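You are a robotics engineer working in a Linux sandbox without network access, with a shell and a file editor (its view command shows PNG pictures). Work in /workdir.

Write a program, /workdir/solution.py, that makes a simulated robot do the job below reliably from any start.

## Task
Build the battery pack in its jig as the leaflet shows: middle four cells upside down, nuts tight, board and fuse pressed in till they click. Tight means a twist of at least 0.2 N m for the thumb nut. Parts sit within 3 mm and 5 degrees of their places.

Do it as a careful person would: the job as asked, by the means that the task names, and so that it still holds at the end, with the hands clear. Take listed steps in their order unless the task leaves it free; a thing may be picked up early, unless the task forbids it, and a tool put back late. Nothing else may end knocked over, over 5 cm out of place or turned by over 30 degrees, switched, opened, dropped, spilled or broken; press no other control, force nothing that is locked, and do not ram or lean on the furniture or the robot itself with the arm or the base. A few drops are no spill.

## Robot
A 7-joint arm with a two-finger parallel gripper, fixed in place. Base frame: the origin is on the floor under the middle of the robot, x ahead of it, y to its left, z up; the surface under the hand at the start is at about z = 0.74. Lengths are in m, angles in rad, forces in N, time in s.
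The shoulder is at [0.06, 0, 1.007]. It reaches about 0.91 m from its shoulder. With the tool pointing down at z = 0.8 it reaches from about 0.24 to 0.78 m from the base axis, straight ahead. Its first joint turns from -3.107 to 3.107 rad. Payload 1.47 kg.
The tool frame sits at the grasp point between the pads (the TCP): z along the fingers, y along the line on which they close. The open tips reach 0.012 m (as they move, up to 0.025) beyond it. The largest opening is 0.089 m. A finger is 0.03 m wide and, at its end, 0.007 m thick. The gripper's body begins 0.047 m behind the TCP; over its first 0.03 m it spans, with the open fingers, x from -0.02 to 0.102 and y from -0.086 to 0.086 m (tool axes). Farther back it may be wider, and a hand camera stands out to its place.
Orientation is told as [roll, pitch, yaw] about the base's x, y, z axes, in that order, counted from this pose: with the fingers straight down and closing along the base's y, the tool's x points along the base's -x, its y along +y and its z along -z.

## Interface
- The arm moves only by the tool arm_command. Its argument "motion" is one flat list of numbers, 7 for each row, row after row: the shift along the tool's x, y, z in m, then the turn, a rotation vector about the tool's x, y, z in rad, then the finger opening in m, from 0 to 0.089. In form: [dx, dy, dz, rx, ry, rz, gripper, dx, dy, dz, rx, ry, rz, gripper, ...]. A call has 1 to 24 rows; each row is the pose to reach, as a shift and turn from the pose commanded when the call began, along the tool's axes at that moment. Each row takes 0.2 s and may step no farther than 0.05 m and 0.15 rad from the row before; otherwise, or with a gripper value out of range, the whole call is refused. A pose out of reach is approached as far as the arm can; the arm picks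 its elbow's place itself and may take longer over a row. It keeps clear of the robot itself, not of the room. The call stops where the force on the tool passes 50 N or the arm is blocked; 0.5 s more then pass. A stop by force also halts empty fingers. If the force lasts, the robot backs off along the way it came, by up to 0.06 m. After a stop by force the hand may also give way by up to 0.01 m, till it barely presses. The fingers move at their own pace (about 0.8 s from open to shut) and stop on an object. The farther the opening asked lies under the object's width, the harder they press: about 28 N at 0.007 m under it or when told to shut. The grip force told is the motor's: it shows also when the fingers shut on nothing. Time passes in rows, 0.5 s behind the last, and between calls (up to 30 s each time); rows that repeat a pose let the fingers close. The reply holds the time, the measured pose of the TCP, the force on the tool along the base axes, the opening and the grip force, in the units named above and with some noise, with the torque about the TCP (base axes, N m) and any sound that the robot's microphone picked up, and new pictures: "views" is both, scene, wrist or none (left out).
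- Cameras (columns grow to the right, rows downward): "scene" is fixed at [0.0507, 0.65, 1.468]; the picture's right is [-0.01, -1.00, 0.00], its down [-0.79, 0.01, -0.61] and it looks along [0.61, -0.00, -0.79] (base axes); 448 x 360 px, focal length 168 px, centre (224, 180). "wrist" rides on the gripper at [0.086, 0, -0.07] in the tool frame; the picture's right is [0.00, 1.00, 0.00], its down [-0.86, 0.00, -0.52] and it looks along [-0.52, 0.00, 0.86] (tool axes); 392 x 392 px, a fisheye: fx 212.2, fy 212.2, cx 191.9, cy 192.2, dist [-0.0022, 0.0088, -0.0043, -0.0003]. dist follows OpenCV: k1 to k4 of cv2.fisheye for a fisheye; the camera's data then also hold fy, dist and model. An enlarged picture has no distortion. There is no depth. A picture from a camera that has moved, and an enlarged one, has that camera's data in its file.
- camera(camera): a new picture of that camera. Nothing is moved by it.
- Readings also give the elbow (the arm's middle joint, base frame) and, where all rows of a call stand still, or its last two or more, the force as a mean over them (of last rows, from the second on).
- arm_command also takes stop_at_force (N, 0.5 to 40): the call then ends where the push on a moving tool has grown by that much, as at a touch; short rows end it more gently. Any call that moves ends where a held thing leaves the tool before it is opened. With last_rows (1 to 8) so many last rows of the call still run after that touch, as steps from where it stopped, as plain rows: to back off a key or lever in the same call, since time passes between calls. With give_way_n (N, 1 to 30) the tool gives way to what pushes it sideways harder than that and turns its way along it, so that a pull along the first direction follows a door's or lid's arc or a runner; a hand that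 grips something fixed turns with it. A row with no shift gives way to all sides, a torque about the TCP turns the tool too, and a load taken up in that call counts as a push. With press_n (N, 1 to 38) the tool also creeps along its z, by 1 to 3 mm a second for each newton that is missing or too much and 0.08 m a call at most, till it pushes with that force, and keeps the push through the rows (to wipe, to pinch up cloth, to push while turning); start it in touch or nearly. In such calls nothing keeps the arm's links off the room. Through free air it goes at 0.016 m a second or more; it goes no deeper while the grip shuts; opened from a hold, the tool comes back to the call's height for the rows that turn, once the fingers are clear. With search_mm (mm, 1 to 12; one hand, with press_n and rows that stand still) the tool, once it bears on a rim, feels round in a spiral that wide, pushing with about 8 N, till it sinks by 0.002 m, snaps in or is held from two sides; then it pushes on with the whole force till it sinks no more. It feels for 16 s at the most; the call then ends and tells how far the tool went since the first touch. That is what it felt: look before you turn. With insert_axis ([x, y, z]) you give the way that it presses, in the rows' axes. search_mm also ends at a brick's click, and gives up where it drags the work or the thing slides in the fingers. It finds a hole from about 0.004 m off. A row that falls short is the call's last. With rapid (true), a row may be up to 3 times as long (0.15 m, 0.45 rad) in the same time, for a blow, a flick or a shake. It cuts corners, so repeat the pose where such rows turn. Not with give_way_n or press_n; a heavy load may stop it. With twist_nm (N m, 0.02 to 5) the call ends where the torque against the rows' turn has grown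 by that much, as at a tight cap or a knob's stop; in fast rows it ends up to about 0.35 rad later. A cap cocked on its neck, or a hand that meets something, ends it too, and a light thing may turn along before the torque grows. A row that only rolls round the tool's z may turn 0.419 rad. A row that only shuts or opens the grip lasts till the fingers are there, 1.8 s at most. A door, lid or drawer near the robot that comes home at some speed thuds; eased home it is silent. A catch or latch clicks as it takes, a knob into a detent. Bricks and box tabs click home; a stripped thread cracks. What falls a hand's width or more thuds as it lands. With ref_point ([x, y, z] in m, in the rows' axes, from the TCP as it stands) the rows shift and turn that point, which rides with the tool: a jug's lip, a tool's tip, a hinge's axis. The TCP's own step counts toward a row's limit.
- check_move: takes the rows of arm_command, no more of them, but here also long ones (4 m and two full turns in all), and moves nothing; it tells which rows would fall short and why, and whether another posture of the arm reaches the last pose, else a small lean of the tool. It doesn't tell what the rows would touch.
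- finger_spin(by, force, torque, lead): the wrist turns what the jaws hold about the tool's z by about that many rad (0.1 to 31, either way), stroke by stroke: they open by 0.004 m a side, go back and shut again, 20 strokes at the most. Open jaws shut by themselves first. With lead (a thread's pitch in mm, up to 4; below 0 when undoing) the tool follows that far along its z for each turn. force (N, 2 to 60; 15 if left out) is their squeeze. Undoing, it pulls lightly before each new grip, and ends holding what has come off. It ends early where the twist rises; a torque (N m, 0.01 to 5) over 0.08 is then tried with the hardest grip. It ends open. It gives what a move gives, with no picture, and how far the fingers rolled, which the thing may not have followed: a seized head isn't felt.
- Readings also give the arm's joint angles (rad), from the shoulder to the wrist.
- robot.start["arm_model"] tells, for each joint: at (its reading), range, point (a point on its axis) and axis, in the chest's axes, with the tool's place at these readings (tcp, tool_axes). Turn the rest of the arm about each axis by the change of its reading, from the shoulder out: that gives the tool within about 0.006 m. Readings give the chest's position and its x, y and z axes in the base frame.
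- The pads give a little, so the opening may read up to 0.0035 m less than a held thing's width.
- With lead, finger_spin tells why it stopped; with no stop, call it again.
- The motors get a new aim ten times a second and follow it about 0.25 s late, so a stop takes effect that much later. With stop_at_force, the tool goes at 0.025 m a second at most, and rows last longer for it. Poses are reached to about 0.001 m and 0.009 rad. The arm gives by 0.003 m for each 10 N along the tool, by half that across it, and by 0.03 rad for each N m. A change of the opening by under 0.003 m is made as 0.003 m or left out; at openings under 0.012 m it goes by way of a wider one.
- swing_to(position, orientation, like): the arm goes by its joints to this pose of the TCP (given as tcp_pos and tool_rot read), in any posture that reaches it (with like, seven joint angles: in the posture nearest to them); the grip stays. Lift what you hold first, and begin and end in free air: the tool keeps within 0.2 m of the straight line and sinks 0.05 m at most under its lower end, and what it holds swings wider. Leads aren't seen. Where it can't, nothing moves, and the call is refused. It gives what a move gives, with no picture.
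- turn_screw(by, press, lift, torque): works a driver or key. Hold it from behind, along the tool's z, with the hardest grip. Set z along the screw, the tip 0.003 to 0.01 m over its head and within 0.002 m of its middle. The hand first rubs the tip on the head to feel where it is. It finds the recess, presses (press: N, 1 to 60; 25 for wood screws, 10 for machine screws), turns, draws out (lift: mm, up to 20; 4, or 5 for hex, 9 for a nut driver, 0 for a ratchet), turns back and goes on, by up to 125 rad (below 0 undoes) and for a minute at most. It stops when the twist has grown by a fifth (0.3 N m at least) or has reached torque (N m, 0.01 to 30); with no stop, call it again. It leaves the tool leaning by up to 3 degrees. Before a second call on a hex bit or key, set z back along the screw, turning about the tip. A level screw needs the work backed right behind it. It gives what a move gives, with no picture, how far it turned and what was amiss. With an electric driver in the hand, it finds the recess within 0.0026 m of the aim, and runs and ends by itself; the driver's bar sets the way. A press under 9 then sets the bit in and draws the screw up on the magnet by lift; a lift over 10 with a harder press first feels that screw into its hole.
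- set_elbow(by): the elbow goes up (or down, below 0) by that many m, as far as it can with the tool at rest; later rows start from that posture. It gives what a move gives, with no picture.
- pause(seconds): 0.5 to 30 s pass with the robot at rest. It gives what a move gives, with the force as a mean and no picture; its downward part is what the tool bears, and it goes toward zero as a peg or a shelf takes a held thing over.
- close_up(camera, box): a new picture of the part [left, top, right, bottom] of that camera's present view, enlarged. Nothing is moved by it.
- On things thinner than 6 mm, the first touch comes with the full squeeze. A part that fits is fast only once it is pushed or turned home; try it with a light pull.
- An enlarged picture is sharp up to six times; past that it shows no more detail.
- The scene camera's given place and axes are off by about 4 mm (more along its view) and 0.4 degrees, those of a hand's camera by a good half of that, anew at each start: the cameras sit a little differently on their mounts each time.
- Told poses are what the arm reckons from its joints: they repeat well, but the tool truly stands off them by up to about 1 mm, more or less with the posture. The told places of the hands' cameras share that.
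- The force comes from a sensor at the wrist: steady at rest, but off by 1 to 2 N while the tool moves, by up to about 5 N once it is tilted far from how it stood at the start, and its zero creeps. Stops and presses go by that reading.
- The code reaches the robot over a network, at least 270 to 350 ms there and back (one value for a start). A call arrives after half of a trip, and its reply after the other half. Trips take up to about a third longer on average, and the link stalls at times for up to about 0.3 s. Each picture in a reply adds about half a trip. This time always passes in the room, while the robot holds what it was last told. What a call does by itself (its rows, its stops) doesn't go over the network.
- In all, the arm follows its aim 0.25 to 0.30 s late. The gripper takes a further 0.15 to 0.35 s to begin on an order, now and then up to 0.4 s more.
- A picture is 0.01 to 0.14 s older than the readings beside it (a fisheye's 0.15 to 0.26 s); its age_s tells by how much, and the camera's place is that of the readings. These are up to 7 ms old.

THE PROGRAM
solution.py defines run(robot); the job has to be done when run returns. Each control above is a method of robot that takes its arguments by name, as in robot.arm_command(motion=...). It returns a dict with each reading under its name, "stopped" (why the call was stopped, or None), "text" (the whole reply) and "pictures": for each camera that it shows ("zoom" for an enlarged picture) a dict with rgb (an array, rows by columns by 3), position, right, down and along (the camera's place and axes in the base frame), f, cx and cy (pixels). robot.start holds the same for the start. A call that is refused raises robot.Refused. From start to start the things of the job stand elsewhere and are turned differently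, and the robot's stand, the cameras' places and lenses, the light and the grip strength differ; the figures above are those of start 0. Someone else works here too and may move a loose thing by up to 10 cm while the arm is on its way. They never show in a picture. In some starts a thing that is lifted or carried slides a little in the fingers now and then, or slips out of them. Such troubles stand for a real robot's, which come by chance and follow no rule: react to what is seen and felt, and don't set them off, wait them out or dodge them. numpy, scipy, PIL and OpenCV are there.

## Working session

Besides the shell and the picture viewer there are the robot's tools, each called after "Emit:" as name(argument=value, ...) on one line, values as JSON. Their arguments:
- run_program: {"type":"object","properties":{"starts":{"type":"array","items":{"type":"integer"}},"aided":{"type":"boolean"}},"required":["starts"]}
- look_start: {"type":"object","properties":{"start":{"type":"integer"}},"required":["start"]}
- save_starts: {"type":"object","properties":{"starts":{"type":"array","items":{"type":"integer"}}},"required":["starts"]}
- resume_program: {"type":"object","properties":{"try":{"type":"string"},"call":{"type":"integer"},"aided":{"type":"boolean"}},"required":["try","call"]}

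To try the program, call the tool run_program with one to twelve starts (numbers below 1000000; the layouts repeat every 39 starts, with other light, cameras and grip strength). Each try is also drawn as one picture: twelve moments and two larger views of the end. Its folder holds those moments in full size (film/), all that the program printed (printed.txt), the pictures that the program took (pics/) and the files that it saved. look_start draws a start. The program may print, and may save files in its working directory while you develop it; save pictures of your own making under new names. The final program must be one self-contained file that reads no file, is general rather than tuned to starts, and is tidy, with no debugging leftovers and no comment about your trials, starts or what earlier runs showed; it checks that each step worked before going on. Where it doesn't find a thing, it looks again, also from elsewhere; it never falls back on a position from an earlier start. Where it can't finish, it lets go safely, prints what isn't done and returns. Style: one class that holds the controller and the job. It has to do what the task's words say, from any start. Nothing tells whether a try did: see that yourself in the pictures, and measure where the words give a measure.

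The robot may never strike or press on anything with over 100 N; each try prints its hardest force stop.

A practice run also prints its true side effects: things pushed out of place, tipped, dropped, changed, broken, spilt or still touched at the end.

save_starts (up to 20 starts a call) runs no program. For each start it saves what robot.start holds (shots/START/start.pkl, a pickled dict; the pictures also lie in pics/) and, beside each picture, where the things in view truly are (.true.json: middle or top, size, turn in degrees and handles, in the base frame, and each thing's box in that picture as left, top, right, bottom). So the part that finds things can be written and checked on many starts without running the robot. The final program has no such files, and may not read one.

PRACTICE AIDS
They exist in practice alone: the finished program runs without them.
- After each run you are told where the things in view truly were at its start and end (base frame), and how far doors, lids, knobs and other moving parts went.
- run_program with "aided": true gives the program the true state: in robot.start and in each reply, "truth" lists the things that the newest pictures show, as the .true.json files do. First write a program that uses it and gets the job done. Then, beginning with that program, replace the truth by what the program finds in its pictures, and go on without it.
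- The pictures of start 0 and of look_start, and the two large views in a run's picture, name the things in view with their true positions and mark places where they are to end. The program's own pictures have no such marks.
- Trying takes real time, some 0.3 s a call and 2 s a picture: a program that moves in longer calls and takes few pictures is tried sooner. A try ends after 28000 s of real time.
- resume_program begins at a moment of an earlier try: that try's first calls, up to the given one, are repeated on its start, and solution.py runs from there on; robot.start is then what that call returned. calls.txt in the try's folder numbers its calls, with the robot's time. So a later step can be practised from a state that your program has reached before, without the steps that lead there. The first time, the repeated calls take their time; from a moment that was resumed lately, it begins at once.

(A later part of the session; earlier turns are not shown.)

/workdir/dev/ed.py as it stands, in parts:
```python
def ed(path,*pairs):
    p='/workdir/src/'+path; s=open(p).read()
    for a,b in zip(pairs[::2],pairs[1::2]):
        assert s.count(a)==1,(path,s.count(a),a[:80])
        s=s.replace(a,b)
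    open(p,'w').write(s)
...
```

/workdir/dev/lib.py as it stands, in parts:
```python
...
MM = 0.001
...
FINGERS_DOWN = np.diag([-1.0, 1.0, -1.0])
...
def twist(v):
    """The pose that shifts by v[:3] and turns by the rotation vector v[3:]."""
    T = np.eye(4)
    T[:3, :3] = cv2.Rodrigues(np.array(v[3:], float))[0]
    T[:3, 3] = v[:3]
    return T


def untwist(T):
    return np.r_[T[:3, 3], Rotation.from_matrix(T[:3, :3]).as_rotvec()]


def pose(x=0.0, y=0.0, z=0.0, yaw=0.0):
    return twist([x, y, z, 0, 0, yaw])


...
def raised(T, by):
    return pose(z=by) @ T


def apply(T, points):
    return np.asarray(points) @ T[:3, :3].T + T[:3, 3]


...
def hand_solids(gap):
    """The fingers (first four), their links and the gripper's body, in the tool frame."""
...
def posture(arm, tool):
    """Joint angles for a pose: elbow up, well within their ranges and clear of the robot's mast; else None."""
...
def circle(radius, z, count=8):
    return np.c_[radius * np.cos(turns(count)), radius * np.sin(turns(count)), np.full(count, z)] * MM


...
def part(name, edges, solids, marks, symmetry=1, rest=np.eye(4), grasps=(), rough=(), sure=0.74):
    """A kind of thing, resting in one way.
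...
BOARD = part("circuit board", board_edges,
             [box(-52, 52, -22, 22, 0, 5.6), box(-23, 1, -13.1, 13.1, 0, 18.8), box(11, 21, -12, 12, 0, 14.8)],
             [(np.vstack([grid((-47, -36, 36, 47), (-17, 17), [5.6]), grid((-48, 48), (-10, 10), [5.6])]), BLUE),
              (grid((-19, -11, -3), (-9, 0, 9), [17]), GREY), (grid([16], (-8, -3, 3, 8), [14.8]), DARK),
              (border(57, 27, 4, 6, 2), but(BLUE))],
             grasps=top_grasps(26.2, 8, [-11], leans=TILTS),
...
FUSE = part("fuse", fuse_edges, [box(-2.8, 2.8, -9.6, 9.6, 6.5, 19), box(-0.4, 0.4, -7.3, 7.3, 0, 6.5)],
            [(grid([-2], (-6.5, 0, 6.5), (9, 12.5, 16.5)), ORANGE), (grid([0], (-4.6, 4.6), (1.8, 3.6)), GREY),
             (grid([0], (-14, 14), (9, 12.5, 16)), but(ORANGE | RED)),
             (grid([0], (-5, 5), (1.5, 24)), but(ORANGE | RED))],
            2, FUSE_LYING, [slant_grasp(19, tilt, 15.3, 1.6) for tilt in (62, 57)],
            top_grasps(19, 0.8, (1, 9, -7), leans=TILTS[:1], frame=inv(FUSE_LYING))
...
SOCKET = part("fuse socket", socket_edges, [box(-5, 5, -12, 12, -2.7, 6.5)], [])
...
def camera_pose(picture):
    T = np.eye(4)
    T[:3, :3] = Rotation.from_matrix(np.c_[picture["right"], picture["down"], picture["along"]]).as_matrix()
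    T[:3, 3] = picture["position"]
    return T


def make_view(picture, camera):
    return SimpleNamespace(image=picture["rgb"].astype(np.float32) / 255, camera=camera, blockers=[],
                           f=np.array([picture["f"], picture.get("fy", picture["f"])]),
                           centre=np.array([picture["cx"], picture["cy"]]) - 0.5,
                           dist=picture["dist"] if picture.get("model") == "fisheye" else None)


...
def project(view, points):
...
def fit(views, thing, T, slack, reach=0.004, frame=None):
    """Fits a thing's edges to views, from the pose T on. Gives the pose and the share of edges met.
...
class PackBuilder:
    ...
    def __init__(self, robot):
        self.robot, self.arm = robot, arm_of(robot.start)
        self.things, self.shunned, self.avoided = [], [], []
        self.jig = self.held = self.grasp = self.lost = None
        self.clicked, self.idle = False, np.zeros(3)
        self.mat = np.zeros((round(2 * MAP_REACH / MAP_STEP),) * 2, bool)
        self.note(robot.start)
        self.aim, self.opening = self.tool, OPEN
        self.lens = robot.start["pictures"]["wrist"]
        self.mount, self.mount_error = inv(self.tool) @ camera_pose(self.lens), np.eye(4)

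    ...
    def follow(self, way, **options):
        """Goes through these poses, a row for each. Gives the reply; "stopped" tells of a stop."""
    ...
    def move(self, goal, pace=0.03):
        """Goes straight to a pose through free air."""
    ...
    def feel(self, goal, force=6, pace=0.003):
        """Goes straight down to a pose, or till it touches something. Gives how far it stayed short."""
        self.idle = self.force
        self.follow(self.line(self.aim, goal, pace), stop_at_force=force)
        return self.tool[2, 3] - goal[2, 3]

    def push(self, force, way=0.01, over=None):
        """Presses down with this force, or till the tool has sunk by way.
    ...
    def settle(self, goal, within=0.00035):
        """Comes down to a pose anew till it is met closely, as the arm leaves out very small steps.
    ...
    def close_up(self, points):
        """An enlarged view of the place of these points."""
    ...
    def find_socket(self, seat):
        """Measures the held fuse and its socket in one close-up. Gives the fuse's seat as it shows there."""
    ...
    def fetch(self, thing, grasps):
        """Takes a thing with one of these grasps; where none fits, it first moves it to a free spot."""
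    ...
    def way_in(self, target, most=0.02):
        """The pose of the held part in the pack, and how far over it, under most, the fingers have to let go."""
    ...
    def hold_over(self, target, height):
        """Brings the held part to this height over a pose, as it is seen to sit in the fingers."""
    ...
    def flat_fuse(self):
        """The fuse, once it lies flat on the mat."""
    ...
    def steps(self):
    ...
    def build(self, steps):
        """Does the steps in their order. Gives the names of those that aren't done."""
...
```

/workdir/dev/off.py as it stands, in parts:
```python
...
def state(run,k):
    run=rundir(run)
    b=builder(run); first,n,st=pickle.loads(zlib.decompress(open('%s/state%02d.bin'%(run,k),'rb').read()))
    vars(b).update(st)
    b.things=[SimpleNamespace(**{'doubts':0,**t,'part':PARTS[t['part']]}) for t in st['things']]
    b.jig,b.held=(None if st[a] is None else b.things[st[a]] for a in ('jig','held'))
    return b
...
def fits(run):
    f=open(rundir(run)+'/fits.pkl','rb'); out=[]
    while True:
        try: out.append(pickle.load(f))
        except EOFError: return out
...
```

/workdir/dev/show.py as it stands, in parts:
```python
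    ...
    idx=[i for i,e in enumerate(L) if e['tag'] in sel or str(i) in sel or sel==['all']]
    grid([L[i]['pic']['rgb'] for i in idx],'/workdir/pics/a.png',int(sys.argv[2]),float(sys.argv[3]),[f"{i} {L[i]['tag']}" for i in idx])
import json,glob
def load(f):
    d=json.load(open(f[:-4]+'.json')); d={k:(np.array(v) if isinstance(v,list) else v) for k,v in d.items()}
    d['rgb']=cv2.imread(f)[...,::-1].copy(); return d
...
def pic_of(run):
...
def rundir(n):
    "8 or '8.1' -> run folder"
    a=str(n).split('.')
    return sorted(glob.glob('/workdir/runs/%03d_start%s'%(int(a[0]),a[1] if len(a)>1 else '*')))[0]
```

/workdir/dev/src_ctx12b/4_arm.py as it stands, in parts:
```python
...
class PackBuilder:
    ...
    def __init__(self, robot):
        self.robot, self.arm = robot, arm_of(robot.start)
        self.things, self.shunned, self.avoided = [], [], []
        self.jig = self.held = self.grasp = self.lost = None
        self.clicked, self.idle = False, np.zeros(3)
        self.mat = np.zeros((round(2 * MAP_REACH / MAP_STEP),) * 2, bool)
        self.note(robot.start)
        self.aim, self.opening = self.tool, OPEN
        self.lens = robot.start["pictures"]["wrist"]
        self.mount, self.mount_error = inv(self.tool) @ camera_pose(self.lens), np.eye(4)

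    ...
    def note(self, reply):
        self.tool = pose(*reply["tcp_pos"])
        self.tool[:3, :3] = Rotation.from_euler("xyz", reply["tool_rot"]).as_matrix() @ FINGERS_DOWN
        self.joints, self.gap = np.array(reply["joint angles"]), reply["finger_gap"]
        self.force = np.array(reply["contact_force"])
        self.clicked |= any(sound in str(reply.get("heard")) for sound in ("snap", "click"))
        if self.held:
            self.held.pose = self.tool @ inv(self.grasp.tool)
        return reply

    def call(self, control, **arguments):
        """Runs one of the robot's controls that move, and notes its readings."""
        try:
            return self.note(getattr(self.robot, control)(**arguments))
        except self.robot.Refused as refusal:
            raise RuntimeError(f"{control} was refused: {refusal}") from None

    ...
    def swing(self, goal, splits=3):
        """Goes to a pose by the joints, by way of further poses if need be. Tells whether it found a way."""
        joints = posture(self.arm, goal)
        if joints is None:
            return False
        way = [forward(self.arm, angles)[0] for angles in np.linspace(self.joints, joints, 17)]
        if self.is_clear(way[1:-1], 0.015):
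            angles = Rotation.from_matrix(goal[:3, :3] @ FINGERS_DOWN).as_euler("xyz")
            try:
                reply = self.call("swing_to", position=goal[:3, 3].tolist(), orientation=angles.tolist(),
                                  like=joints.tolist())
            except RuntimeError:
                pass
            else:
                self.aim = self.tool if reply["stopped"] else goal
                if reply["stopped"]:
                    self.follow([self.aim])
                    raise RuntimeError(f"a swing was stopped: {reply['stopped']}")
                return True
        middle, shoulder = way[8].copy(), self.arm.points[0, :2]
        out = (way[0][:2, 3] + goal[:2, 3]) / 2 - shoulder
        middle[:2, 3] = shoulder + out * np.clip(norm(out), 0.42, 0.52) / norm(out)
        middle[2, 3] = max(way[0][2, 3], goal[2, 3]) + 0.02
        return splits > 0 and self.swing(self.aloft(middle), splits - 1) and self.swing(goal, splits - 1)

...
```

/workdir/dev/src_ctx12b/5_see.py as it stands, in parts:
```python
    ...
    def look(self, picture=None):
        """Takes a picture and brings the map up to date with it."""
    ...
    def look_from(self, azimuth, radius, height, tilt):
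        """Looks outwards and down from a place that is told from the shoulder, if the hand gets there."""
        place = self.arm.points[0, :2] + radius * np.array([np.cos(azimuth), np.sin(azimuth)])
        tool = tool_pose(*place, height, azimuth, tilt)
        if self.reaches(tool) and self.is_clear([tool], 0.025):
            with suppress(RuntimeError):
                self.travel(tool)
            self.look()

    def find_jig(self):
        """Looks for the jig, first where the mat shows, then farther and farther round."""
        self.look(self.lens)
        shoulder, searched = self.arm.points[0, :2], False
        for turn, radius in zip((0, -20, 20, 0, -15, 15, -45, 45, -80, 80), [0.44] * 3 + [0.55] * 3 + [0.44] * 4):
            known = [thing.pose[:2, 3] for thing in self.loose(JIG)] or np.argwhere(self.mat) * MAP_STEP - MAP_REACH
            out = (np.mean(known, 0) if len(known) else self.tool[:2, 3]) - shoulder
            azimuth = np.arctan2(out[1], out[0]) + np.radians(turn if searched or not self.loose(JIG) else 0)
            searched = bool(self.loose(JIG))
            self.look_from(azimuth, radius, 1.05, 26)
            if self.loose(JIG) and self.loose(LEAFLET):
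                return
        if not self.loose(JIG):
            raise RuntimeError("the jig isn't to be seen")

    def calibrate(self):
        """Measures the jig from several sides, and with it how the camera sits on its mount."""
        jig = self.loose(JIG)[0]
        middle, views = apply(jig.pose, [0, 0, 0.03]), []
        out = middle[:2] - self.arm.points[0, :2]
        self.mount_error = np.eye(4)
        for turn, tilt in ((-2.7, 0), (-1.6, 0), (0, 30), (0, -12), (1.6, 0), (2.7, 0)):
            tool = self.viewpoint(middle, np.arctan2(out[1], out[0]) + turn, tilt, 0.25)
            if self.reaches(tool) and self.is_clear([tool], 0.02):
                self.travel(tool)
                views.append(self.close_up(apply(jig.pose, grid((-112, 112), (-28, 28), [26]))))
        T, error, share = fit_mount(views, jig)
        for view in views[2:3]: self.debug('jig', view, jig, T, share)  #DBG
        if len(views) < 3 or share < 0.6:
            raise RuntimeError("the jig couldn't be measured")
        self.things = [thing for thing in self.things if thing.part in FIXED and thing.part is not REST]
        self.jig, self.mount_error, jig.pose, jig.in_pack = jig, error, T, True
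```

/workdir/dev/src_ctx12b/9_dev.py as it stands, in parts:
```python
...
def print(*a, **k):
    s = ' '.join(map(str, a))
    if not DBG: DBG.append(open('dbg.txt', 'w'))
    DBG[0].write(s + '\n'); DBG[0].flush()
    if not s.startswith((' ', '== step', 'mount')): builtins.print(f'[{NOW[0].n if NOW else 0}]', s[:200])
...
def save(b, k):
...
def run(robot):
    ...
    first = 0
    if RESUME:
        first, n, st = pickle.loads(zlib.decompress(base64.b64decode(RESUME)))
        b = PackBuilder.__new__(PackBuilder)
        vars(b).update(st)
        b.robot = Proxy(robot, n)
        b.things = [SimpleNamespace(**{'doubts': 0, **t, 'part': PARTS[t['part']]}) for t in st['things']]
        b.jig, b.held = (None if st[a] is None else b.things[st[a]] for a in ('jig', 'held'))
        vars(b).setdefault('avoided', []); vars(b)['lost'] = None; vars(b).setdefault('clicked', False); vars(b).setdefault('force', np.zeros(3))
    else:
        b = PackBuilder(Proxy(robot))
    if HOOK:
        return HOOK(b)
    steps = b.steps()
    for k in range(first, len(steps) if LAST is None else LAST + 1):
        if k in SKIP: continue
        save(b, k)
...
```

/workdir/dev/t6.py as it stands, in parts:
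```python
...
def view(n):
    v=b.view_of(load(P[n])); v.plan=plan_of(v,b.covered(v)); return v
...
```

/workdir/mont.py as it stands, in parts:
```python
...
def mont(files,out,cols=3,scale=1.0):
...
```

```bash
cd /workdir; cat > dev/t.py <<'EOF'
from off import *
run='48.22'
b=state(run,30) if 0 else None
st=pickle.loads(zlib.decompress(open(rundir(run)+'/state30.bin','rb').read()))[2]
F=[e for e in fits(run) if e['tag'] in('socket','hold') and e['n']>640]
P=pic_of(rundir(run))
s0=[e for e in F if e['tag']=='socket'][0]['T']
ims=[]
for n in (651,661,666,676,689,704,724,738,756,769,786):
    pic=load(P[n]); cam=camera_pose(pic)@st['mount_error']; view=make_view(pic,cam)
    tool=camera_pose(pic)@inv(st['mount'])
    h=[e for e in F if e['tag']=='hold' and e['n']<=n][-1]
    T=tool@inv(h['tool'])@h['T']
    fuse=SimpleNamespace(part=FUSE,pose=T); sock=SimpleNamespace(part=SOCKET,pose=s0)
    view.blockers=[(None,tool,hand_solids(0.0193)),(fuse,T,FUSE.solids)]
    S,share=max((fit([view],sock,s0@pose(0,y*MM),[0.0003,0.001,0.0003,0.001,0.001,0.003],0.0008) for y in(0,1,-1)),key=lambda r:r[1])
    T2,sh2=fit([view],fuse,T,[0.0005,0.0005,0.0005,0.01,0.006,0.004],0.001)
    print(n,'socket moved',(apply(inv(s0),S[:3,3])/MM).round(2),round(share,2),'fuse told',(apply(inv(s0),T[:3,3])/MM).round(2),'fit',(apply(inv(s0),T2[:3,3])/MM).round(2),round(sh2,2),'rot',np.degrees(untwist(inv(s0)@T)[3:]).round(2))
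    im=cv2.resize((view.image**0.5*255).astype(np.uint8),None,fx=2,fy=2,interpolation=cv2.INTER_CUBIC)
    for th,TT,c in((sock,s0,(255,0,255)),(fuse,T,(0,255,0))):
        rows=np.vstack(th.part.edges(apply(inv(TT),cam[:3,3])/MM))
        for u,v in project(view,apply(TT,rows[:,:3])): cv2.circle(im,(int(u*2+1),int(v*2+1)),2,c,-1)
    ims.append(im)
mont([ims[i] for i in (0,1,3,4,8,9)],'/workdir/pics/a.png',3,0.6,[str(i) for i in range(6)])
EOF
cd dev; python3 t.py
```

```text
651 socket moved [-0.03  0.    0.01] 0.96 fuse told [ 0.42  0.35 14.02] fit [ 0.42  0.35 14.02] 0.68 rot [1.02 0.14 0.72]
661 socket moved [ 0.06 -0.04  0.04] 0.91 fuse told [ 0.17 -1.62  5.5 ] fit [ 0.16 -1.59  5.5 ] 0.48 rot [-0.29 -0.61  0.05]
666 socket moved [-0.1   0.09 -0.01] 0.95 fuse told [ 0.2  -1.61 13.86] fit [ 0.15 -1.61 13.88] 0.7 rot [-0.2   0.06 -0.1 ]
676 socket moved [-0.06  0.12  0.06] 0.86 fuse told [ 0.02 -1.37  5.3 ] fit [ 0.02 -1.35  5.36] 0.57 rot [-0.8  -0.12  0.02]
689 socket moved [-0.04  0.14  0.09] 0.91 fuse told [ 0.12 -1.44  5.31] fit [ 0.13 -1.39  5.39] 0.5 rot [-0.83 -0.67 -0.21]
704 socket moved [-0.05  0.06 -0.01] 0.78 fuse told [ 0.24 -1.29  5.  ] fit [ 0.27 -1.27  5.08] 0.55 rot [-0.44 -0.19 -0.17]
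724 socket moved [0.01 0.05 0.04] 0.79 fuse told [ 0.79 -1.23  5.02] fit [ 0.78 -1.15  5.08] 0.57 rot [-0.39 -0.26 -0.32]
738 socket moved [-0.22  0.23 -0.05] 0.83 fuse told [ 0.91 -1.36  4.92] fit [ 0.93 -1.35  5.04] 0.5 rot [-0.71 -0.06 -0.11]
756 socket moved [ 0.05 -0.03  0.02] 0.72 fuse told [ 1.44 -1.6   5.1 ] fit [ 1.45 -1.62  5.22] 0.57 rot [-0.78 -0.09 -0.08]
769 socket moved [0.72 0.18 0.06] 0.78 fuse told [-0.06 -1.09  6.44] fit [-0.16 -1.13  6.38] 0.75 rot [-0.54 -0.43  0.01]
786 socket moved [ 0.21 -0.07  0.17] 0.78 fuse told [-0.83 -1.39  6.33] fit [-0.9  -1.39  6.32] 0.73 rot [-0.29 -0.36 -0.05]
```

View /workdir/pics/a.png

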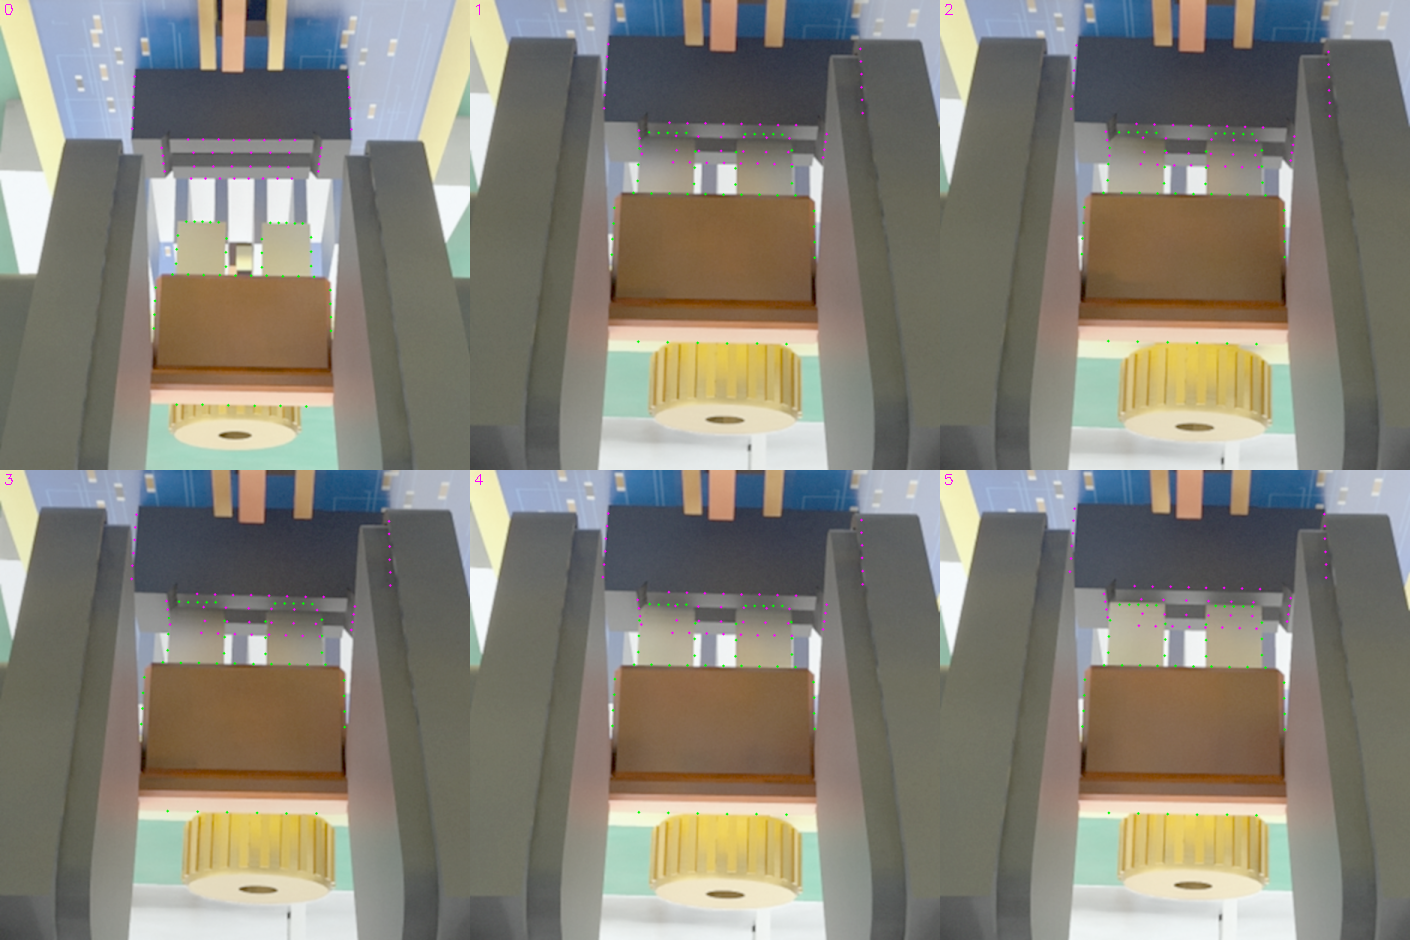

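```bash
cd /workdir; grep -n "^66[01] \|^649 \|^665 " runs/048_start22/log.txt | cut -c1-420; cat > dev/t.py <<'EOF'
from off import *
run='48.22'
st=pickle.loads(zlib.decompress(open(rundir(run)+'/state30.bin','rb').read()))[2]
P=pic_of(rundir(run))
for n in (650,651,661,666,676):
    pic=load(P[n]); tool=camera_pose(pic)@inv(st['mount'])
    print(n,P[n][-14:],tool[:3,3].round(4).tolist(),Rotation.from_matrix(tool[:3,:3]@FINGERS_DOWN).as_euler('xyz').round(4).tolist())
EOF
cd dev; python3 t.py; cat show.py
```

```text
100:649 arm_command {'rows': 1, 'last': [0.0097, 0.0, 0.0183, 0.0, 0.0, -0.0, 0.007]} -> {'t': 1459.8, 'tcp_pos': [0.4683, 0.3099, 0.8843], 'tool_rot': [0.0, -0.483, 2.356], 'contact_force': [0.3, 0.7, 0.6], 'finger_gap': 0.0193, 'gripper_force': 27.8, 'joint angles': [0.456, 0.34, 0.01, 1.873, 0.503, 1.141, 0.99]}
111:660 arm_command {'rows': 1, 'last': [0.0004, 0.0004, 0.001, -0.0, 0.0, -0.0, 0.007]} -> {'t': 1476.5, 'tcp_pos': [0.4693, 0.3103, 0.8752], 'tool_rot': [-0.025, -0.496, 2.356], 'contact_force': [-1.4, 0.0, 10.5], 'finger_gap': 0.0193, 'gripper_force': 28.2, 'joint angles': [0.443, 0.346, 0.019, 1.899, 0.532, 1.103, 0.96]}
112:661 close_up {'camera': 'wrist', 'box': [158, 204, 224, 269]} -> {'5.63 times; it has an f, cx and cy of its own': ''}
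116:665 arm_command {'rows': 1, 'last': [-0.0019, 0.0009, -0.0029, 0.0028, 0.0022, -0.0028, 0.007]} -> {'t': 1481.2, 'tcp_pos': [0.4689, 0.3104, 0.8841], 'tool_rot': [-0.024, -0.485, 2.352], 'contact_force': [0.7, 0.9, 0.3], 'finger_gap': 0.0193, 'gripper_force': 27.7, 'joint angles': [0.449, 0.328, 0.017, 1.897, 0.518, 1.112, 0.981]}
650 s/713_zoom.png [0.4689, 0.3108, 0.8841] [-0.0028, -0.4854, 2.3554]
651 s/714_zoom.png [0.469, 0.3108, 0.8843] [-0.0031, -0.4853, 2.3553]
661 s/724_zoom.png [0.4702, 0.3111, 0.8755] [-0.029, -0.4984, 2.3558]
666 s/729_zoom.png [0.4698, 0.3114, 0.8841] [-0.0273, -0.487, 2.3523]
676 s/739_zoom.png [0.4697, 0.3108, 0.8755] [-0.039, -0.4901, 2.36]
import sys,pickle,cv2,numpy as np
def grid(ims,out,cols,scale=1.0,labels=None):
    ims=[cv2.resize(np.ascontiguousarray(i[...,::-1]) if i.ndim==3 else cv2.cvtColor(i,cv2.COLOR_GRAY2BGR),None,fx=scale,fy=scale,interpolation=cv2.INTER_CUBIC if scale>1 else cv2.INTER_AREA) for i in ims]
    H=max(i.shape[0] for i in ims);W=max(i.shape[1] for i in ims)
    M=np.zeros(((len(ims)+cols-1)//cols*H,cols*W,3),np.uint8)
    for k,i in enumerate(ims):
        if labels: cv2.putText(i,str(labels[k]),(3,14),0,0.5,(255,0,255),1)
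        M[k//cols*H:k//cols*H+i.shape[0],k%cols*W:k%cols*W+i.shape[1]]=i
    cv2.imwrite(out,M)
if __name__=='__main__':
    L=pickle.load(open(sys.argv[1]+'/log.pkl','rb'))
    sel=sys.argv[4:]
    idx=[i for i,e in enumerate(L) if e['tag'] in sel or str(i) in sel or sel==['all']]
    grid([L[i]['pic']['rgb'] for i in idx],'/workdir/pics/a.png',int(sys.argv[2]),float(sys.argv[3]),[f"{i} {L[i]['tag']}" for i in idx])
import json,glob
def load(f):
    d=json.load(open(f[:-4]+'.json')); d={k:(np.array(v) if isinstance(v,list) else v) for k,v in d.items()}
    d['rgb']=cv2.imread(f)[...,::-1].copy(); return d
def loadrun(run): return [load(f) for f in sorted(glob.glob(run+'/pics/*.png'))]

def pic_of(run):
    "call number -> picture file"
    fs=sorted([f for f in glob.glob(run+'/pics/*.png') if 'scene' not in f],key=lambda f:int(f.split('/')[-1].split('_')[0]))
    import os
    if not os.path.exists(run+'/log.txt'): ns=[int(l.split()[0]) for l in open(run+'/calls.txt') if l.split()[-1] in('camera','close_up')]
    else: ns=[int(l.split()[0]) for l in open(run+'/log.txt') if l[0]!='#' and l.split()[1] in('camera','close_up') and "'scene'" not in l]
    d=dict(zip(ns[::-1],fs[::-1])); d.setdefault(0,fs[0]); return d


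def rundir(n):
    "8 or '8.1' -> run folder"
    a=str(n).split('.')
    return sorted(glob.glob('/workdir/runs/%03d_start%s'%(int(a[0]),a[1] if len(a)>1 else '*')))[0]
```

```bash
cd /workdir; cat > dev/t.py <<'EOF'
from off import *
import ast
for run,k in (('46.22',21),('46.20',21),('46.21',21),('38.127',21),('38.121',21),('48.22',30),('47.22',0)):
    st=pickle.loads(zlib.decompress(open(rundir(run if k else '46.22')+'/state%02d.bin'%(k or 21),'rb').read()))[2]
    P=pic_of(rundir(run)); last=None; out=[]
    for l in open(rundir(run)+'/log.txt'):
        if l[0]=='#': continue
        n=int(l.split()[0]); m=re.search(r"'tcp_pos': (\[.*?\]), 'tool_rot': (\[.*?\])",l)
        if m: last=pose(*eval(m[1])); last[:3,:3]=Rotation.from_euler('xyz',eval(m[2])).as_matrix()@FINGERS_DOWN
        elif n in P and last is not None:
            import json
            d=json.load(open(P[n][:-4]+'.json')); tool=camera_pose(d)@inv(st['mount'])
            out.append(untwist(inv(last)@tool)*1000)
    out=np.array(out); print(run,len(out),'median',np.median(out,0).round(2),'last',out[-4:].mean(0).round(2),'sd',out.std(0).round(2), 'mount',st['mount'][:3,3].round(4).tolist())
EOF
cd dev; python3 t.py
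```

```text
46.22 178 median [ 0.72 -0.81  0.15  3.48 -1.19  0.47] last [ 0.45 -0.99 -0.13  3.01 -2.03 -0.56] sd [0.47 0.45 0.39 1.39 1.55 1.35] mount [0.0859, 0.0004, -0.0706]
46.20 149 median [ 0.7   0.12  0.07 -1.04  0.03 -0.54] last [ 0.3  -0.33 -0.04 -0.69  0.44 -0.9 ] sd [0.33 0.41 0.37 1.02 0.85 1.41] mount [0.0852, 0.0001, -0.0707]
46.21 131 median [-0.04  0.2   0.38  0.74  2.58  0.42] last [0.2  0.39 0.21 2.48 1.9  1.08] sd [0.37 0.33 0.37 1.33 1.42 0.76] mount [0.0858, -0.0002, -0.0708]
38.127 138 median [ 0.79 -0.12 -0.01  0.1   0.33  0.81] last [ 0.47 -0.59 -0.55  0.66  0.45 -0.03] sd [0.34 0.44 0.38 1.25 1.18 0.75] mount [0.0852, 0.0001, -0.0707]
38.121 129 median [ 0.43  0.68  0.08  0.28 -0.5   0.53] last [ 0.36  0.65  0.05 -2.14 -1.02  0.56] sd [0.46 0.45 0.41 1.27 0.92 1.05] mount [0.0853, -0.0006, -0.0708]
48.22 47 median [-0.03 -1.14  0.02  3.14 -2.27  0.31] last [ 0.01 -1.24 -0.07  2.99 -2.46  0.02] sd [0.37 0.33 0.36 0.93 1.24 0.59] mount [0.0859, 0.0004, -0.0706]
47.22 32 median [ 0.03 -1.1  -0.03  3.37 -2.46  0.53] last [-0.06 -1.13 -0.1   3.7  -2.38  0.53] sd [0.27 0.34 0.28 0.78 1.28 0.63] mount [0.0859, 0.0004, -0.0706]
```

```bash
cd /workdir; cat > dev/t.py <<'EOF'
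from off import *
import json
def data(run):
    P=pic_of(rundir(run)); last=None; out=[]
    for l in open(rundir(run)+'/log.txt'):
        if l[0]=='#': continue
        n=int(l.split()[0]); m=re.search(r"'tcp_pos': (\[.*?\]), 'tool_rot': (\[.*?\])",l)
        if m: last=pose(*eval(m[1])); last[:3,:3]=Rotation.from_euler('xyz',eval(m[2])).as_matrix()@FINGERS_DOWN; kind=l.split()[1]; k=0
        elif n in P and last is not None:
            d=json.load(open(P[n][:-4]+'.json')); k+=1
            out.append((n,kind,k,l.split()[1],last,camera_pose(d)))
    return out
if __name__=='__main__':
  for run in('46.22',):
    D=data(run)
    M=[inv(t)@c for *_,t,c in D]
    M0=M[0]
    for (n,kind,k,what,t,c),m in list(zip(D,M))[:45]+list(zip(D,M))[-40:-20]:
        print(n,kind[:5],k,what[:5],(m[:3,3]*1000).round(2),(untwist(inv(M0)@m)[3:]*1000).round(1),t[:3,3].round(2),Rotation.from_matrix(t[:3,:3]@FINGERS_DOWN).as_euler('xyz',degrees=True).round(0))
EOF
cd dev; python3 t.py; cat ../runs/046_start22/pics/000_wrist.json; cat ../runs/046_start22/pics/714_zoom.json 2>/dev/null | head -30
```

```text
2 swing 1 camer [ 86.98  -0.16 -70.06] [-0. -0.  0.] [0.33 0.35 1.05] [  -0.   26. -127.]
4 swing 1 close [ 85.9   -0.2  -70.33] [-2.3  2.2 -0.7] [0.42 0.31 0.92] [ 0.  0. 68.]
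6 swing 1 close [ 85.84  -1.18 -70.4 ] [-1.3  1.4  1.8] [0.46 0.32 0.92] [  0.  -0. 132.]
8 swing 1 close [ 86.89   0.24 -70.16] [ 0.5 -1.2  3. ] [0.41 0.33 0.92] [  -0.   30. -137.]
10 swing 1 close [ 86.62  -0.08 -71.12] [ 1.9  0.2 -0.4] [0.49 0.4  0.91] [   0.  -12. -137.]
12 swing 1 close [ 85.56   0.83 -70.47] [3.  1.  2.1] [0.4  0.38 0.92] [ -0.  -0. -45.]
14 swing 1 close [ 85.88   0.75 -70.56] [0.3 0.7 2.5] [0.39 0.33 0.92] [ 0. -0. 18.]
16 swing 1 camer [ 86.71  -0.72 -70.35] [-0.9  0.5 -0. ] [0.58 0.03 1.02] [   0.   20. -177.]
18 swing 1 camer [ 86.92  -0.14 -70.27] [-1.2 -1.2  1.3] [0.54 0.2  1.02] [  -0.   20. -157.]
20 swing 1 camer [ 86.68   1.36 -70.21] [ 0.1 -3.5  1.1] [0.44 0.35 1.02] [   0.   20. -137.]
22 swing 1 camer [ 87.09   0.2  -70.36] [ 1.5 -1.   0.7] [0.3  0.46 1.02] [   0.   20. -117.]
24 swing 1 camer [ 86.63   1.02 -69.89] [ 1.5 -2.1  1. ] [0.12 0.52 1.02] [  0.  20. -97.]
26 swing 1 camer [ 86.8    0.11 -70.6 ] [1.7 1.7 0.3] [0.31 0.48 0.89] [ -0.   0. -90.]
27 swing 2 close [ 86.7   -0.19 -70.9 ] [2.5 2.1 0.6] [0.31 0.48 0.89] [ -0.   0. -90.]
35 arm_c 1 close [ 86.62  -0.12 -70.5 ] [ 0.6 -0.8 -0.7] [0.4  0.4  0.92] [   0.    0. -135.]
42 arm_c 1 close [ 86.76  -0.03 -70.57] [ 0.6 -0.3  0.3] [0.4 0.4 0.9] [  -0.    0. -135.]
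45 arm_c 1 camer [ 86.55   0.24 -70.4 ] [ 0.5 -1.2 -0.1] [0.34 0.51 0.89] [   0.    0. -135.]
46 arm_c 2 close [ 86.62   0.32 -70.5 ] [ 0.5 -1.3 -0.1] [0.34 0.51 0.89] [   0.    0. -135.]
54 arm_c 1 close [ 86.62  -0.2  -70.47] [ 0.7 -0.4 -0.1] [0.38 0.38 0.92] [   0.   -0. -136.]
61 arm_c 1 close [ 86.7   -0.02 -70.6 ] [ 0.9 -1.3 -0.7] [0.38 0.38 0.9 ] [  -0.    0. -135.]
64 arm_c 1 camer [ 87.05   0.34 -70.33] [-0.1  0.1  1. ] [0.27 0.45 0.89] [  -0.    0. -135.]
65 arm_c 2 close [ 87.12   0.41 -70.23] [-0.2  0.   1. ] [0.27 0.45 0.89] [  -0.    0. -135.]
73 arm_c 1 close [ 86.55   0.13 -70.8 ] [ 1.4 -1.5  0.2] [0.41 0.38 0.92] [   0.    0. -135.]
79 arm_c 1 close [ 86.77   0.2  -70.23] [-0.7 -1.5  0.2] [0.41 0.38 0.91] [  -0.    1. -135.]
82 arm_c 1 camer [ 86.76  -0.02 -70.39] [ 0.2 -1.8 -0.3] [0.28 0.51 0.89] [   0.   -0. -135.]
83 arm_c 2 close [ 86.69   0.05 -70.39] [ 0.2 -1.8 -0.3] [0.28 0.51 0.89] [   0.   -0. -135.]
91 arm_c 1 close [ 86.69   0.2  -70.49] [-0.1 -1.2  0. ] [0.4  0.37 0.92] [   0.   -0. -135.]
97 arm_c 1 close [ 86.83  -0.3  -70.24] [ 1.  -0.2 -0.4] [0.4  0.37 0.91] [  -0.    0. -135.]
100 arm_c 1 camer [ 85.72  -0.17 -71.11] [-1.2 -2.4  0.9] [0.32 0.53 0.88] [  0. -30. 150.]
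101 arm_c 2 close [ 85.69  -0.12 -70.98] [-1.  -1.9  1.1] [0.32 0.53 0.88] [  0. -30. 150.]
109 arm_c 1 camer [ 86.45  -0.45 -70.13] [-2.   2.8  0.7] [0.36 0.22 0.83] [  0.  60. 120.]
110 arm_c 2 close [ 86.47  -0.41 -70.3 ] [-1.9  2.8  0.5] [0.36 0.22 0.83] [  0.  60. 120.]
118 arm_c 1 camer [ 87.2    0.25 -69.9 ] [-0.2  2.4  2.3] [0.4  0.15 0.83] [  0.  60. -60.]
119 arm_c 2 close [ 87.37   0.25 -70.  ] [-0.4  2.6  2.5] [0.4  0.15 0.83] [  0.  60. -60.]
127 arm_c 1 close [ 86.16  -0.09 -70.51] [-2.  -1.   0.4] [0.45 0.36 0.91] [ -0. -30. 165.]
143 arm_c 1 close [ 86.48  -0.33 -70.18] [-2.8 -1.2  0.2] [0.44 0.36 0.89] [  0. -28. 165.]
147 arm_c 1 camer [ 86.22  -0.11 -70.13] [-1.4  1.2  0.1] [0.26 0.48 0.88] [  0. -30. 180.]
148 arm_c 2 close [ 85.98  -0.11 -70.34] [-1.1  1.3 -0. ] [0.26 0.48 0.88] [  0. -30. 180.]
156 arm_c 1 camer [ 87.    -0.2  -70.57] [-2.2  1.4 -0.2] [0.34 0.21 0.83] [  0.  60. 120.]
157 arm_c 2 close [ 87.13  -0.25 -70.74] [-2.1  1.2 -0.3] [0.34 0.21 0.83] [  0.  60. 120.]
161 arm_c 1 camer [ 86.68  -0.36 -69.77] [-1.   2.4  0.2] [0.21 0.38 0.83] [ -1.  61. 150.]
162 arm_c 2 close [ 86.83  -0.45 -69.91] [-0.9  2.2  0.2] [0.21 0.38 0.83] [ -1.  61. 150.]
170 arm_c 1 camer [ 87.05   0.18 -70.09] [-0.6  3.2  1.7] [0.28 0.34 0.83] [  0.  60. -30.]
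171 arm_c 2 close [ 87.26   0.13 -70.12] [-1.   3.5  1.9] [0.28 0.34 0.83] [  0.  60. -30.]
180 arm_c 1 close [ 85.66  -0.12 -70.5 ] [-1.2  0.4  1.5] [0.41 0.33 0.91] [  0. -30.  89.]
622 arm_c 2 close [ 86.09  -0.78 -70.16] [-2.3  0.9  0.8] [0.47 0.31 0.89] [ -0. -28. 135.]
650 arm_c 1 close [ 85.97  -0.54 -70.11] [-1.3  1.1  0.6] [0.47 0.31 0.93] [ -2. -28. 135.]
652 swing 1 close [ 86.41  -0.4  -70.53] [-1.4  1.7  1.9] [0.45 0.33 0.97] [  0.  15. 134.]
654 arm_c 1 camer [ 86.32  -0.39 -70.76] [-1.5  1.5  1.9] [0.45 0.33 0.97] [  0.  15. 134.]
657 swing 1 camer [ 86.78  -0.5  -70.99] [-0.   0.4  1.9] [0.58 0.03 1.02] [  -0.   20. -177.]
659 swing 1 camer [ 87.56  -0.49 -69.98] [-0.4  1.4 -8.8] [0.54 0.2  1.02] [   0.   20. -157.]
661 swing 1 camer [ 86.56   1.07 -70.14] [ 1.6 -2.9  0.5] [0.44 0.35 1.02] [   0.   20. -137.]
663 swing 1 camer [ 86.92  -0.03 -70.44] [ 1.9 -0.7  0.5] [0.3  0.46 1.02] [   0.   20. -117.]
665 swing 1 camer [ 86.75   1.6  -70.5 ] [ 1.8 -3.4  1.8] [0.12 0.52 1.02] [  0.  20. -97.]
668 swing 1 camer [ 86.48  -0.29 -70.45] [-1.4  0.8  2.2] [ 0.6  -0.16  0.98] [  0.  20. 163.]
670 swing 1 camer [ 87.09   0.01 -70.33] [-1.5 -0.6  1.4] [0.62 0.03 0.98] [  -0.   20. -177.]
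672 swing 1 camer [ 86.73   0.01 -69.38] [-1.4 -2.4  3. ] [0.57 0.22 0.98] [   0.   20. -157.]
674 swing 1 camer [ 86.8   -0.07 -70.06] [-0.4 -1.3  0. ] [0.47 0.38 0.98] [   0.   20. -137.]
676 swing 1 camer [ 86.88   0.55 -70.18] [-0.5 -0.2  1.3] [0.31 0.5  0.98] [   0.   20. -117.]
678 swing 1 camer [ 86.85   1.35 -70.42] [ 2.3 -1.3  2.2] [0.13 0.56 0.98] [ -0.  20. -97.]
680 swing 1 camer [ 86.24   0.82 -70.53] [ 1.  -0.4  2.2] [-0.07  0.55  0.98] [  0.  20. -77.]
682 swing 1 camer [ 86.58   0.49 -70.63] [ 2.1 -0.   1.3] [0.09 0.34 0.98] [ -0.   0. -95.]
684 swing 1 camer [ 86.21  -0.85 -68.97] [-0.9  3.3 -1.5] [0.25 0.29 0.98] [  -0.   -0. -123.]
686 swing 1 camer [ 87.16  -1.15 -70.52] [-4.2  1.   2.1] [0.36 0.16 0.98] [  -0.    0. -151.]
688 swing 1 camer [ 86.95  -1.3  -70.75] [-0.5  2.3 -1.5] [0.4  0.01 0.98] [   0.   -0. -179.]
{"position": [0.2268, 0.3881, 1.0809], "right": [0.0007, 1.0, 0.0025], "down": [0.8562, -0.0019, 0.5166], "along": [0.5166, 0.0018, -0.8562], "f": 212.2, "cx": 191.9, "cy": 192.2, "fy": 212.2, "dist": [-0.0022, 0.0088, -0.0043, -0.0003], "model": "fisheye", "age_s": 0.196}
```

```bash
cd /workdir; sed -n 28,68p src/5_see.py; grep -n "self.tool\b" src/5_see.py | head -20; sed -n 1,60p src/1_geom.py
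```

```text
        """The free poses from which the camera looks down at a point, the handiest first."""
        tools = [self.viewpoint(target, heading_of(self.aim) + turn, tilt, distance)
                 for tilt in (15, 0, 30, 45, 60) for turn in sorted(wrap(turns(12)), key=abs)]
        tools = [tool for tool in tools if self.reaches(tool) and self.is_clear([tool], 0.015)]
        if not tools:
            raise RuntimeError("a thing lies where it can't be looked at")
        return tools

    def covered(self, view):
        """The pixels that show the hand, its load or the fisheye's rim."""
        size = len(view.image)
        steps = np.arange(1.5, size, 4)
        pixels, eye = np.stack(np.meshgrid(steps, steps), -1), view.camera[:3, 3]
        far = apply(view.camera, 0.5 * rays(view, pixels))
        mask = norm(pixels - view.centre, axis=-1) > view.f[0]
        for thing, T, solids in view.blockers:
            if thing is None or thing is self.held:
                for solid in solids:
                    mask |= hides(solid, apply(inv(T), eye), apply(inv(T), far))
        mask = cv2.resize(mask.astype(np.uint8), (size, size), interpolation=cv2.INTER_NEAREST)
        return cv2.dilate(mask, np.ones((7, 7), np.uint8)) > 0

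    def look(self, picture=None):
        """Takes a picture and brings the map up to date with it."""
        view = self.view_of(picture or self.robot.camera(camera="wrist")["pictures"]["wrist"])
        view.plan = plan_of(view, self.covered(view))
        seen = np.argwhere(view.plan[::2, ::2] == MAT) * 2 * MM - PLAN_REACH + view.camera[:2, 3]
        self.mat[self.on_map(seen)] = True
        view.blockers = [entry for entry in view.blockers if not entry[0] or not self.is_loose(entry[0])]
        for part in SOUGHT:
            if part is not JIG or not self.jig:
                self.update(view, part)
                view.blockers += [(thing, thing.pose, part.solids) for thing in self.loose(part)]
        return view

    def on_map(self, places):
        return tuple(np.clip((places + MAP_REACH) / MAP_STEP, 0, len(self.mat) - 1).astype(int).T)

    def is_loose(self, thing):
        return not thing.in_pack and thing is not self.held

5:        self.tool = camera_pose(picture) @ inv(self.mount)
7:            self.held.pose = self.tool @ inv(self.grasp.tool)
9:        view.blockers = [(None, self.tool, hand_solids(self.gap))]
15:        pixels = project(make_view(self.lens, self.tool @ self.mount @ self.mount_error), points)
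218:        pinch = self.tool @ pose(z=tip_of(self.gap) - 0.006)
228:        self.held.pose, self.grasp = T, SimpleNamespace(tool=inv(T) @ self.tool, width=self.grasp.width)
295:            out = (np.mean(known, 0) if len(known) else self.tool[:2, 3]) - shoulder
"""Builds the battery pack in its jig, in the order of the leaflet.

The parts are found by colour in the wrist camera's pictures and then measured by fitting their
edges. Poses are 4 x 4 matrices in the base frame. A part's frame has z up as the part sits in the
pack, x towards the pack's red end and its origin in the middle of its foot.
"""
import re
from contextlib import contextmanager, suppress
from functools import lru_cache
from itertools import chain, product
from types import SimpleNamespace

import cv2
import numpy as np
from numpy.linalg import inv, norm
from scipy.spatial.transform import Rotation

MM = 0.001
TABLE = 0.74
OPEN = 0.089
FINGERS_DOWN = np.diag([-1.0, 1.0, -1.0])
STRAIGHT_ELBOW = 0.4
MAST = np.array([-0.11, 0.19])


# ---------------------------------------------------------------- geometry

def twist(v):
    """The pose that shifts by v[:3] and turns by the rotation vector v[3:]."""
    T = np.eye(4)
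    T[:3, :3] = cv2.Rodrigues(np.array(v[3:], float))[0]
    T[:3, 3] = v[:3]
    return T


def untwist(T):
    return np.r_[T[:3, 3], Rotation.from_matrix(T[:3, :3]).as_rotvec()]


def pose(x=0.0, y=0.0, z=0.0, yaw=0.0):
    return twist([x, y, z, 0, 0, yaw])


def pitch(degrees):
    return twist([0, 0, 0, 0, np.radians(degrees), 0])


def raised(T, by):
    return pose(z=by) @ T


def apply(T, points):
    return np.asarray(points) @ T[:3, :3].T + T[:3, 3]


def wrap(angle):
    return (angle + np.pi) % (2 * np.pi) - np.pi


def yaw_of(T):
```

```bash
cd /workdir; grep -n "bias\|self.look(self" src/*.py; cat dev/ed.py; cat > dev/e.py <<'EOF'
from ed import ed
ed('4_arm.py',
'''        self.clicked, self.idle = False, np.zeros(3)
''','''        self.clicked, self.idle, self.bias = False, np.zeros(3), np.zeros(3)
''',
'''        self.tool = pose(*reply["tcp_pos"])
''','''        self.tool = pose(*reply["tcp_pos"] + self.bias)
''',
'''                reply = self.call("swing_to", position=goal[:3, 3].tolist(), orientation=angles.tolist(),
                                  like=joints.tolist())
            except RuntimeError:
                pass
            else:
''','''                reply = self.call("swing_to", position=goal[:3, 3].tolist(), orientation=angles.tolist(),
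                                  like=joints.tolist())
            except RuntimeError:
                pass
            else:
                self.rebias(np.zeros(3))
''',
'''    def call(self, control, **arguments):
''','''    def rebias(self, bias):
        """Sets by how much the tool stands off its readings. That differs with the arm's posture."""
        shift, self.bias = pose(*bias - self.bias), bias
        self.tool, self.aim = shift @ self.tool, shift @ self.aim
        if self.held:
            self.held.pose = self.tool @ inv(self.grasp.tool)

    def call(self, control, **arguments):
''')
ed('5_see.py',
'''        self.tool = camera_pose(picture) @ inv(self.mount)
        if self.held:
            self.held.pose = self.tool @ inv(self.grasp.tool)
''','''        """A view of a new picture. From here on the tool's place is reckoned from the camera's."""
        self.rebias(self.bias + (camera_pose(picture) @ inv(self.mount) - self.tool)[:3, 3])
''',
'''    def look(self, picture=None):''','''    def look(self):''',
'''picture or self.robot.camera(''','''self.robot.camera(''',
'''        self.look(self.lens)
''','''        self.look()
''',
'''        middle, views = apply(jig.pose, [0, 0, 0.03]), []
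''','''        middle, views, mounts = apply(jig.pose, [0, 0, 0.03]), [], []
''',
'''(-28, 28), [26]))))
''','''(-28, 28), [26]))))
                mounts.append(untwist(inv(pose(*-self.bias) @ self.tool @ self.mount) @ views[-1].camera))
''',
'''        self.jig, self.mount_error, jig.pose, jig.in_pack = jig, error, T, True
''','''        self.mount = self.mount @ twist(np.mean(mounts, 0))
        self.jig, self.mount_error, jig.pose, jig.in_pack = jig, error, T, True
''')
EOF
cd dev; python3 e.py; cd ..; grep -n "def calibrate" -A24 src/5_see.py
```

```text
src/5_see.py:291:        self.look(self.lens)
def ed(path,*pairs):
    p='/workdir/src/'+path; s=open(p).read()
    for a,b in zip(pairs[::2],pairs[1::2]):
        assert s.count(a)==1,(path,s.count(a),a[:80])
        s=s.replace(a,b)
    open(p,'w').write(s)
def rep(path,start,end,new):
    "replace from start up to (not including) end"
    p='/workdir/src/'+path; s=open(p).read()
    assert s.count(start)==1,(path,s.count(start),start)
    a=s.index(start); b=s.index(end,a+1) if end else len(s)
    open(p,'w').write(s[:a]+new+s[b:])
303:    def calibrate(self):
304-        """Measures the jig from several sides, and with it how the camera sits on its mount."""
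305-        jig = self.loose(JIG)[0]
306-        middle, views, mounts = apply(jig.pose, [0, 0, 0.03]), [], []
307-        out = middle[:2] - self.arm.points[0, :2]
308-        self.mount_error = np.eye(4)
309-        for turn, tilt in ((-2.7, 0), (-1.6, 0), (0, 30), (0, -12), (1.6, 0), (2.7, 0)):
310-            tool = self.viewpoint(middle, np.arctan2(out[1], out[0]) + turn, tilt, 0.25)
311-            if self.reaches(tool) and self.is_clear([tool], 0.02):
312-                self.travel(tool)
313-                views.append(self.close_up(apply(jig.pose, grid((-112, 112), (-28, 28), [26]))))
314-                mounts.append(untwist(inv(pose(*-self.bias) @ self.tool @ self.mount) @ views[-1].camera))
315-        T, error, share = fit_mount(views, jig)
316-        for view in views[2:3]: self.debug('jig', view, jig, T, share)  #DBG
317-        if len(views) < 3 or share < 0.6:
318-            raise RuntimeError("the jig couldn't be measured")
319-        self.things = [thing for thing in self.things if thing.part in FIXED and thing.part is not REST]
320-        self.mount = self.mount @ twist(np.mean(mounts, 0))
321-        self.jig, self.mount_error, jig.pose, jig.in_pack = jig, error, T, True
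```

```bash
cd /workdir; sed -i "s/vars(b).setdefault('avoided', \[\]);/vars(b).setdefault('avoided', []); vars(b).setdefault('bias', np.zeros(3));/" src/9_dev.py; cat > dev/h9.py <<'EOF'
def hook(b):
    b.build(b.steps()[20:21])
    seat = b.seat(16, 0, 91.6, BOARD)
    b.fetch(b.flat_fuse(), FUSE.grasps)
    b.clicked = False
    save(b, 30)
    seat = b.way_in(seat, 0.004)[0]
    b.hold_over(seat, 0.0145)
    seen = b.find_socket(seat)
    rel = lambda: (apply(inv(seen), b.held.pose[:3, 3]) / MM).round(2)
    F = lambda: ((b.force - b.idle) @ seen[:3, :3]).round(1)
    for dx, dy in [(0, 0), (0, 0.4), (0.4, 0.4), (0.8, 0.4), (-0.4, 0.4), (-0.8, 0.4), (0, 0.8), (0, -0.4), (1.3, 0.4), (-1.3, 0.4), (0, 1.3), (0, 0.4)]:
        goal = seen @ pose(dx * MM, dy * MM) @ b.grasp.tool
        b.settle(raised(goal, 0.0095), 0.0002)
        a = rel()
        h = 0.003 + b.feel(raised(b.aim, -0.0065), 3, 0.0015)
        c, fc = rel(), F()
        b.push(8, h - 0.003, goal)
        d, fd = rel(), F()
        print('   try', dx, dy, 'settled', a, 'touch', c, fc, 'pushed', d, fd, b.clicked, (b.bias / MM).round(2))
        if b.clicked: break
        b.close_up(apply(b.held.pose, FUSE.corners))
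        b.push(0)
        b.follow([raised(b.aim, 0.005)])
        b.move(raised(goal, 0.0145))
        seen2 = b.find_socket(seat)
EOF
./mk.py --from 46.22 20 --hook dev/h9.py
```

```text
resume 046_start22 call 549
ok 2208
```

Emit:
resume_program(try="046_start22", call=549)

```text
start 22: the program ran to its end; ended at 1652 s after 256 calls; force stops 0; side effects: cp fuse is still touched; picture: runs/049_start22/film.png
truly, at the start (base frame, m): round cell middle [0.189, 0.543, 0.779], turned -119.0 degrees; round cell middle [0.217, 0.511, 0.779], turned -72.0 degrees; round cell middle [0.244, 0.48, 0.779], turned -25.0 degrees; round cell middle [0.272, 0.448, 0.779], turned -118.0 degrees; round cell middle [0.221, 0.571, 0.779], turned -71.0 degrees; round cell middle [0.248, 0.539, 0.779], turned -24.0 degrees; round cell middle [0.276, 0.507, 0.779], turned -117.0 degrees; round cell middle [0.304, 0.476, 0.779], turned -70.0 degrees; round cell middle [0.253, 0.598, 0.779], turned -23.0 degrees; round cell middle [0.28, 0.566, 0.779], turned -116.0 degrees; round cell middle [0.308, 0.535, 0.779], turned -69.0 degrees; round cell middle [0.335, 0.503, 0.779], turned -22.0 degrees; upper cell holder middle [0.489, 0.035, 0.747], turned -44.0 degrees; long copper strip middle [0.336, 0.293, 0.75], turned -126.0 degrees; short copper strip middle [0.259, 0.23, 0.75], turned -135.0 degrees; clamp lid middle [0.567, 0.12, 0.76], turned -36.0 degrees
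truly, at the end (base frame, m): upper cell holder middle [0.431, 0.347, 0.819], turned -45.0 degrees; long copper strip middle [0.415, 0.365, 0.834], turned -45.0 degrees; short copper strip middle [0.468, 0.31, 0.834], turned 135.0 degrees; clamp lid middle [0.431, 0.346, 0.829], turned -45.0 degrees; thumb nut middle [0.499, 0.279, 0.839], turned 55.0 degrees; thumb nut middle [0.364, 0.414, 0.839], turned 41.0 degrees; fused circuit board middle [0.44, 0.337, 0.841], turned -45.0 degrees; flat fuse middle [0.452, 0.325, 0.864], turned -46.0 degrees; lower cell holder middle [0.432, 0.346, 0.794], turned -45.0 degrees; leaflet middle [0.514, 0.563, 0.873], turned -44.0 degrees; lid rest middle [0.591, 0.102, 0.749], turned -36.0 degrees; twelve-well cell stand middle [0.262, 0.523, 0.751], turned -49.0 degrees
```

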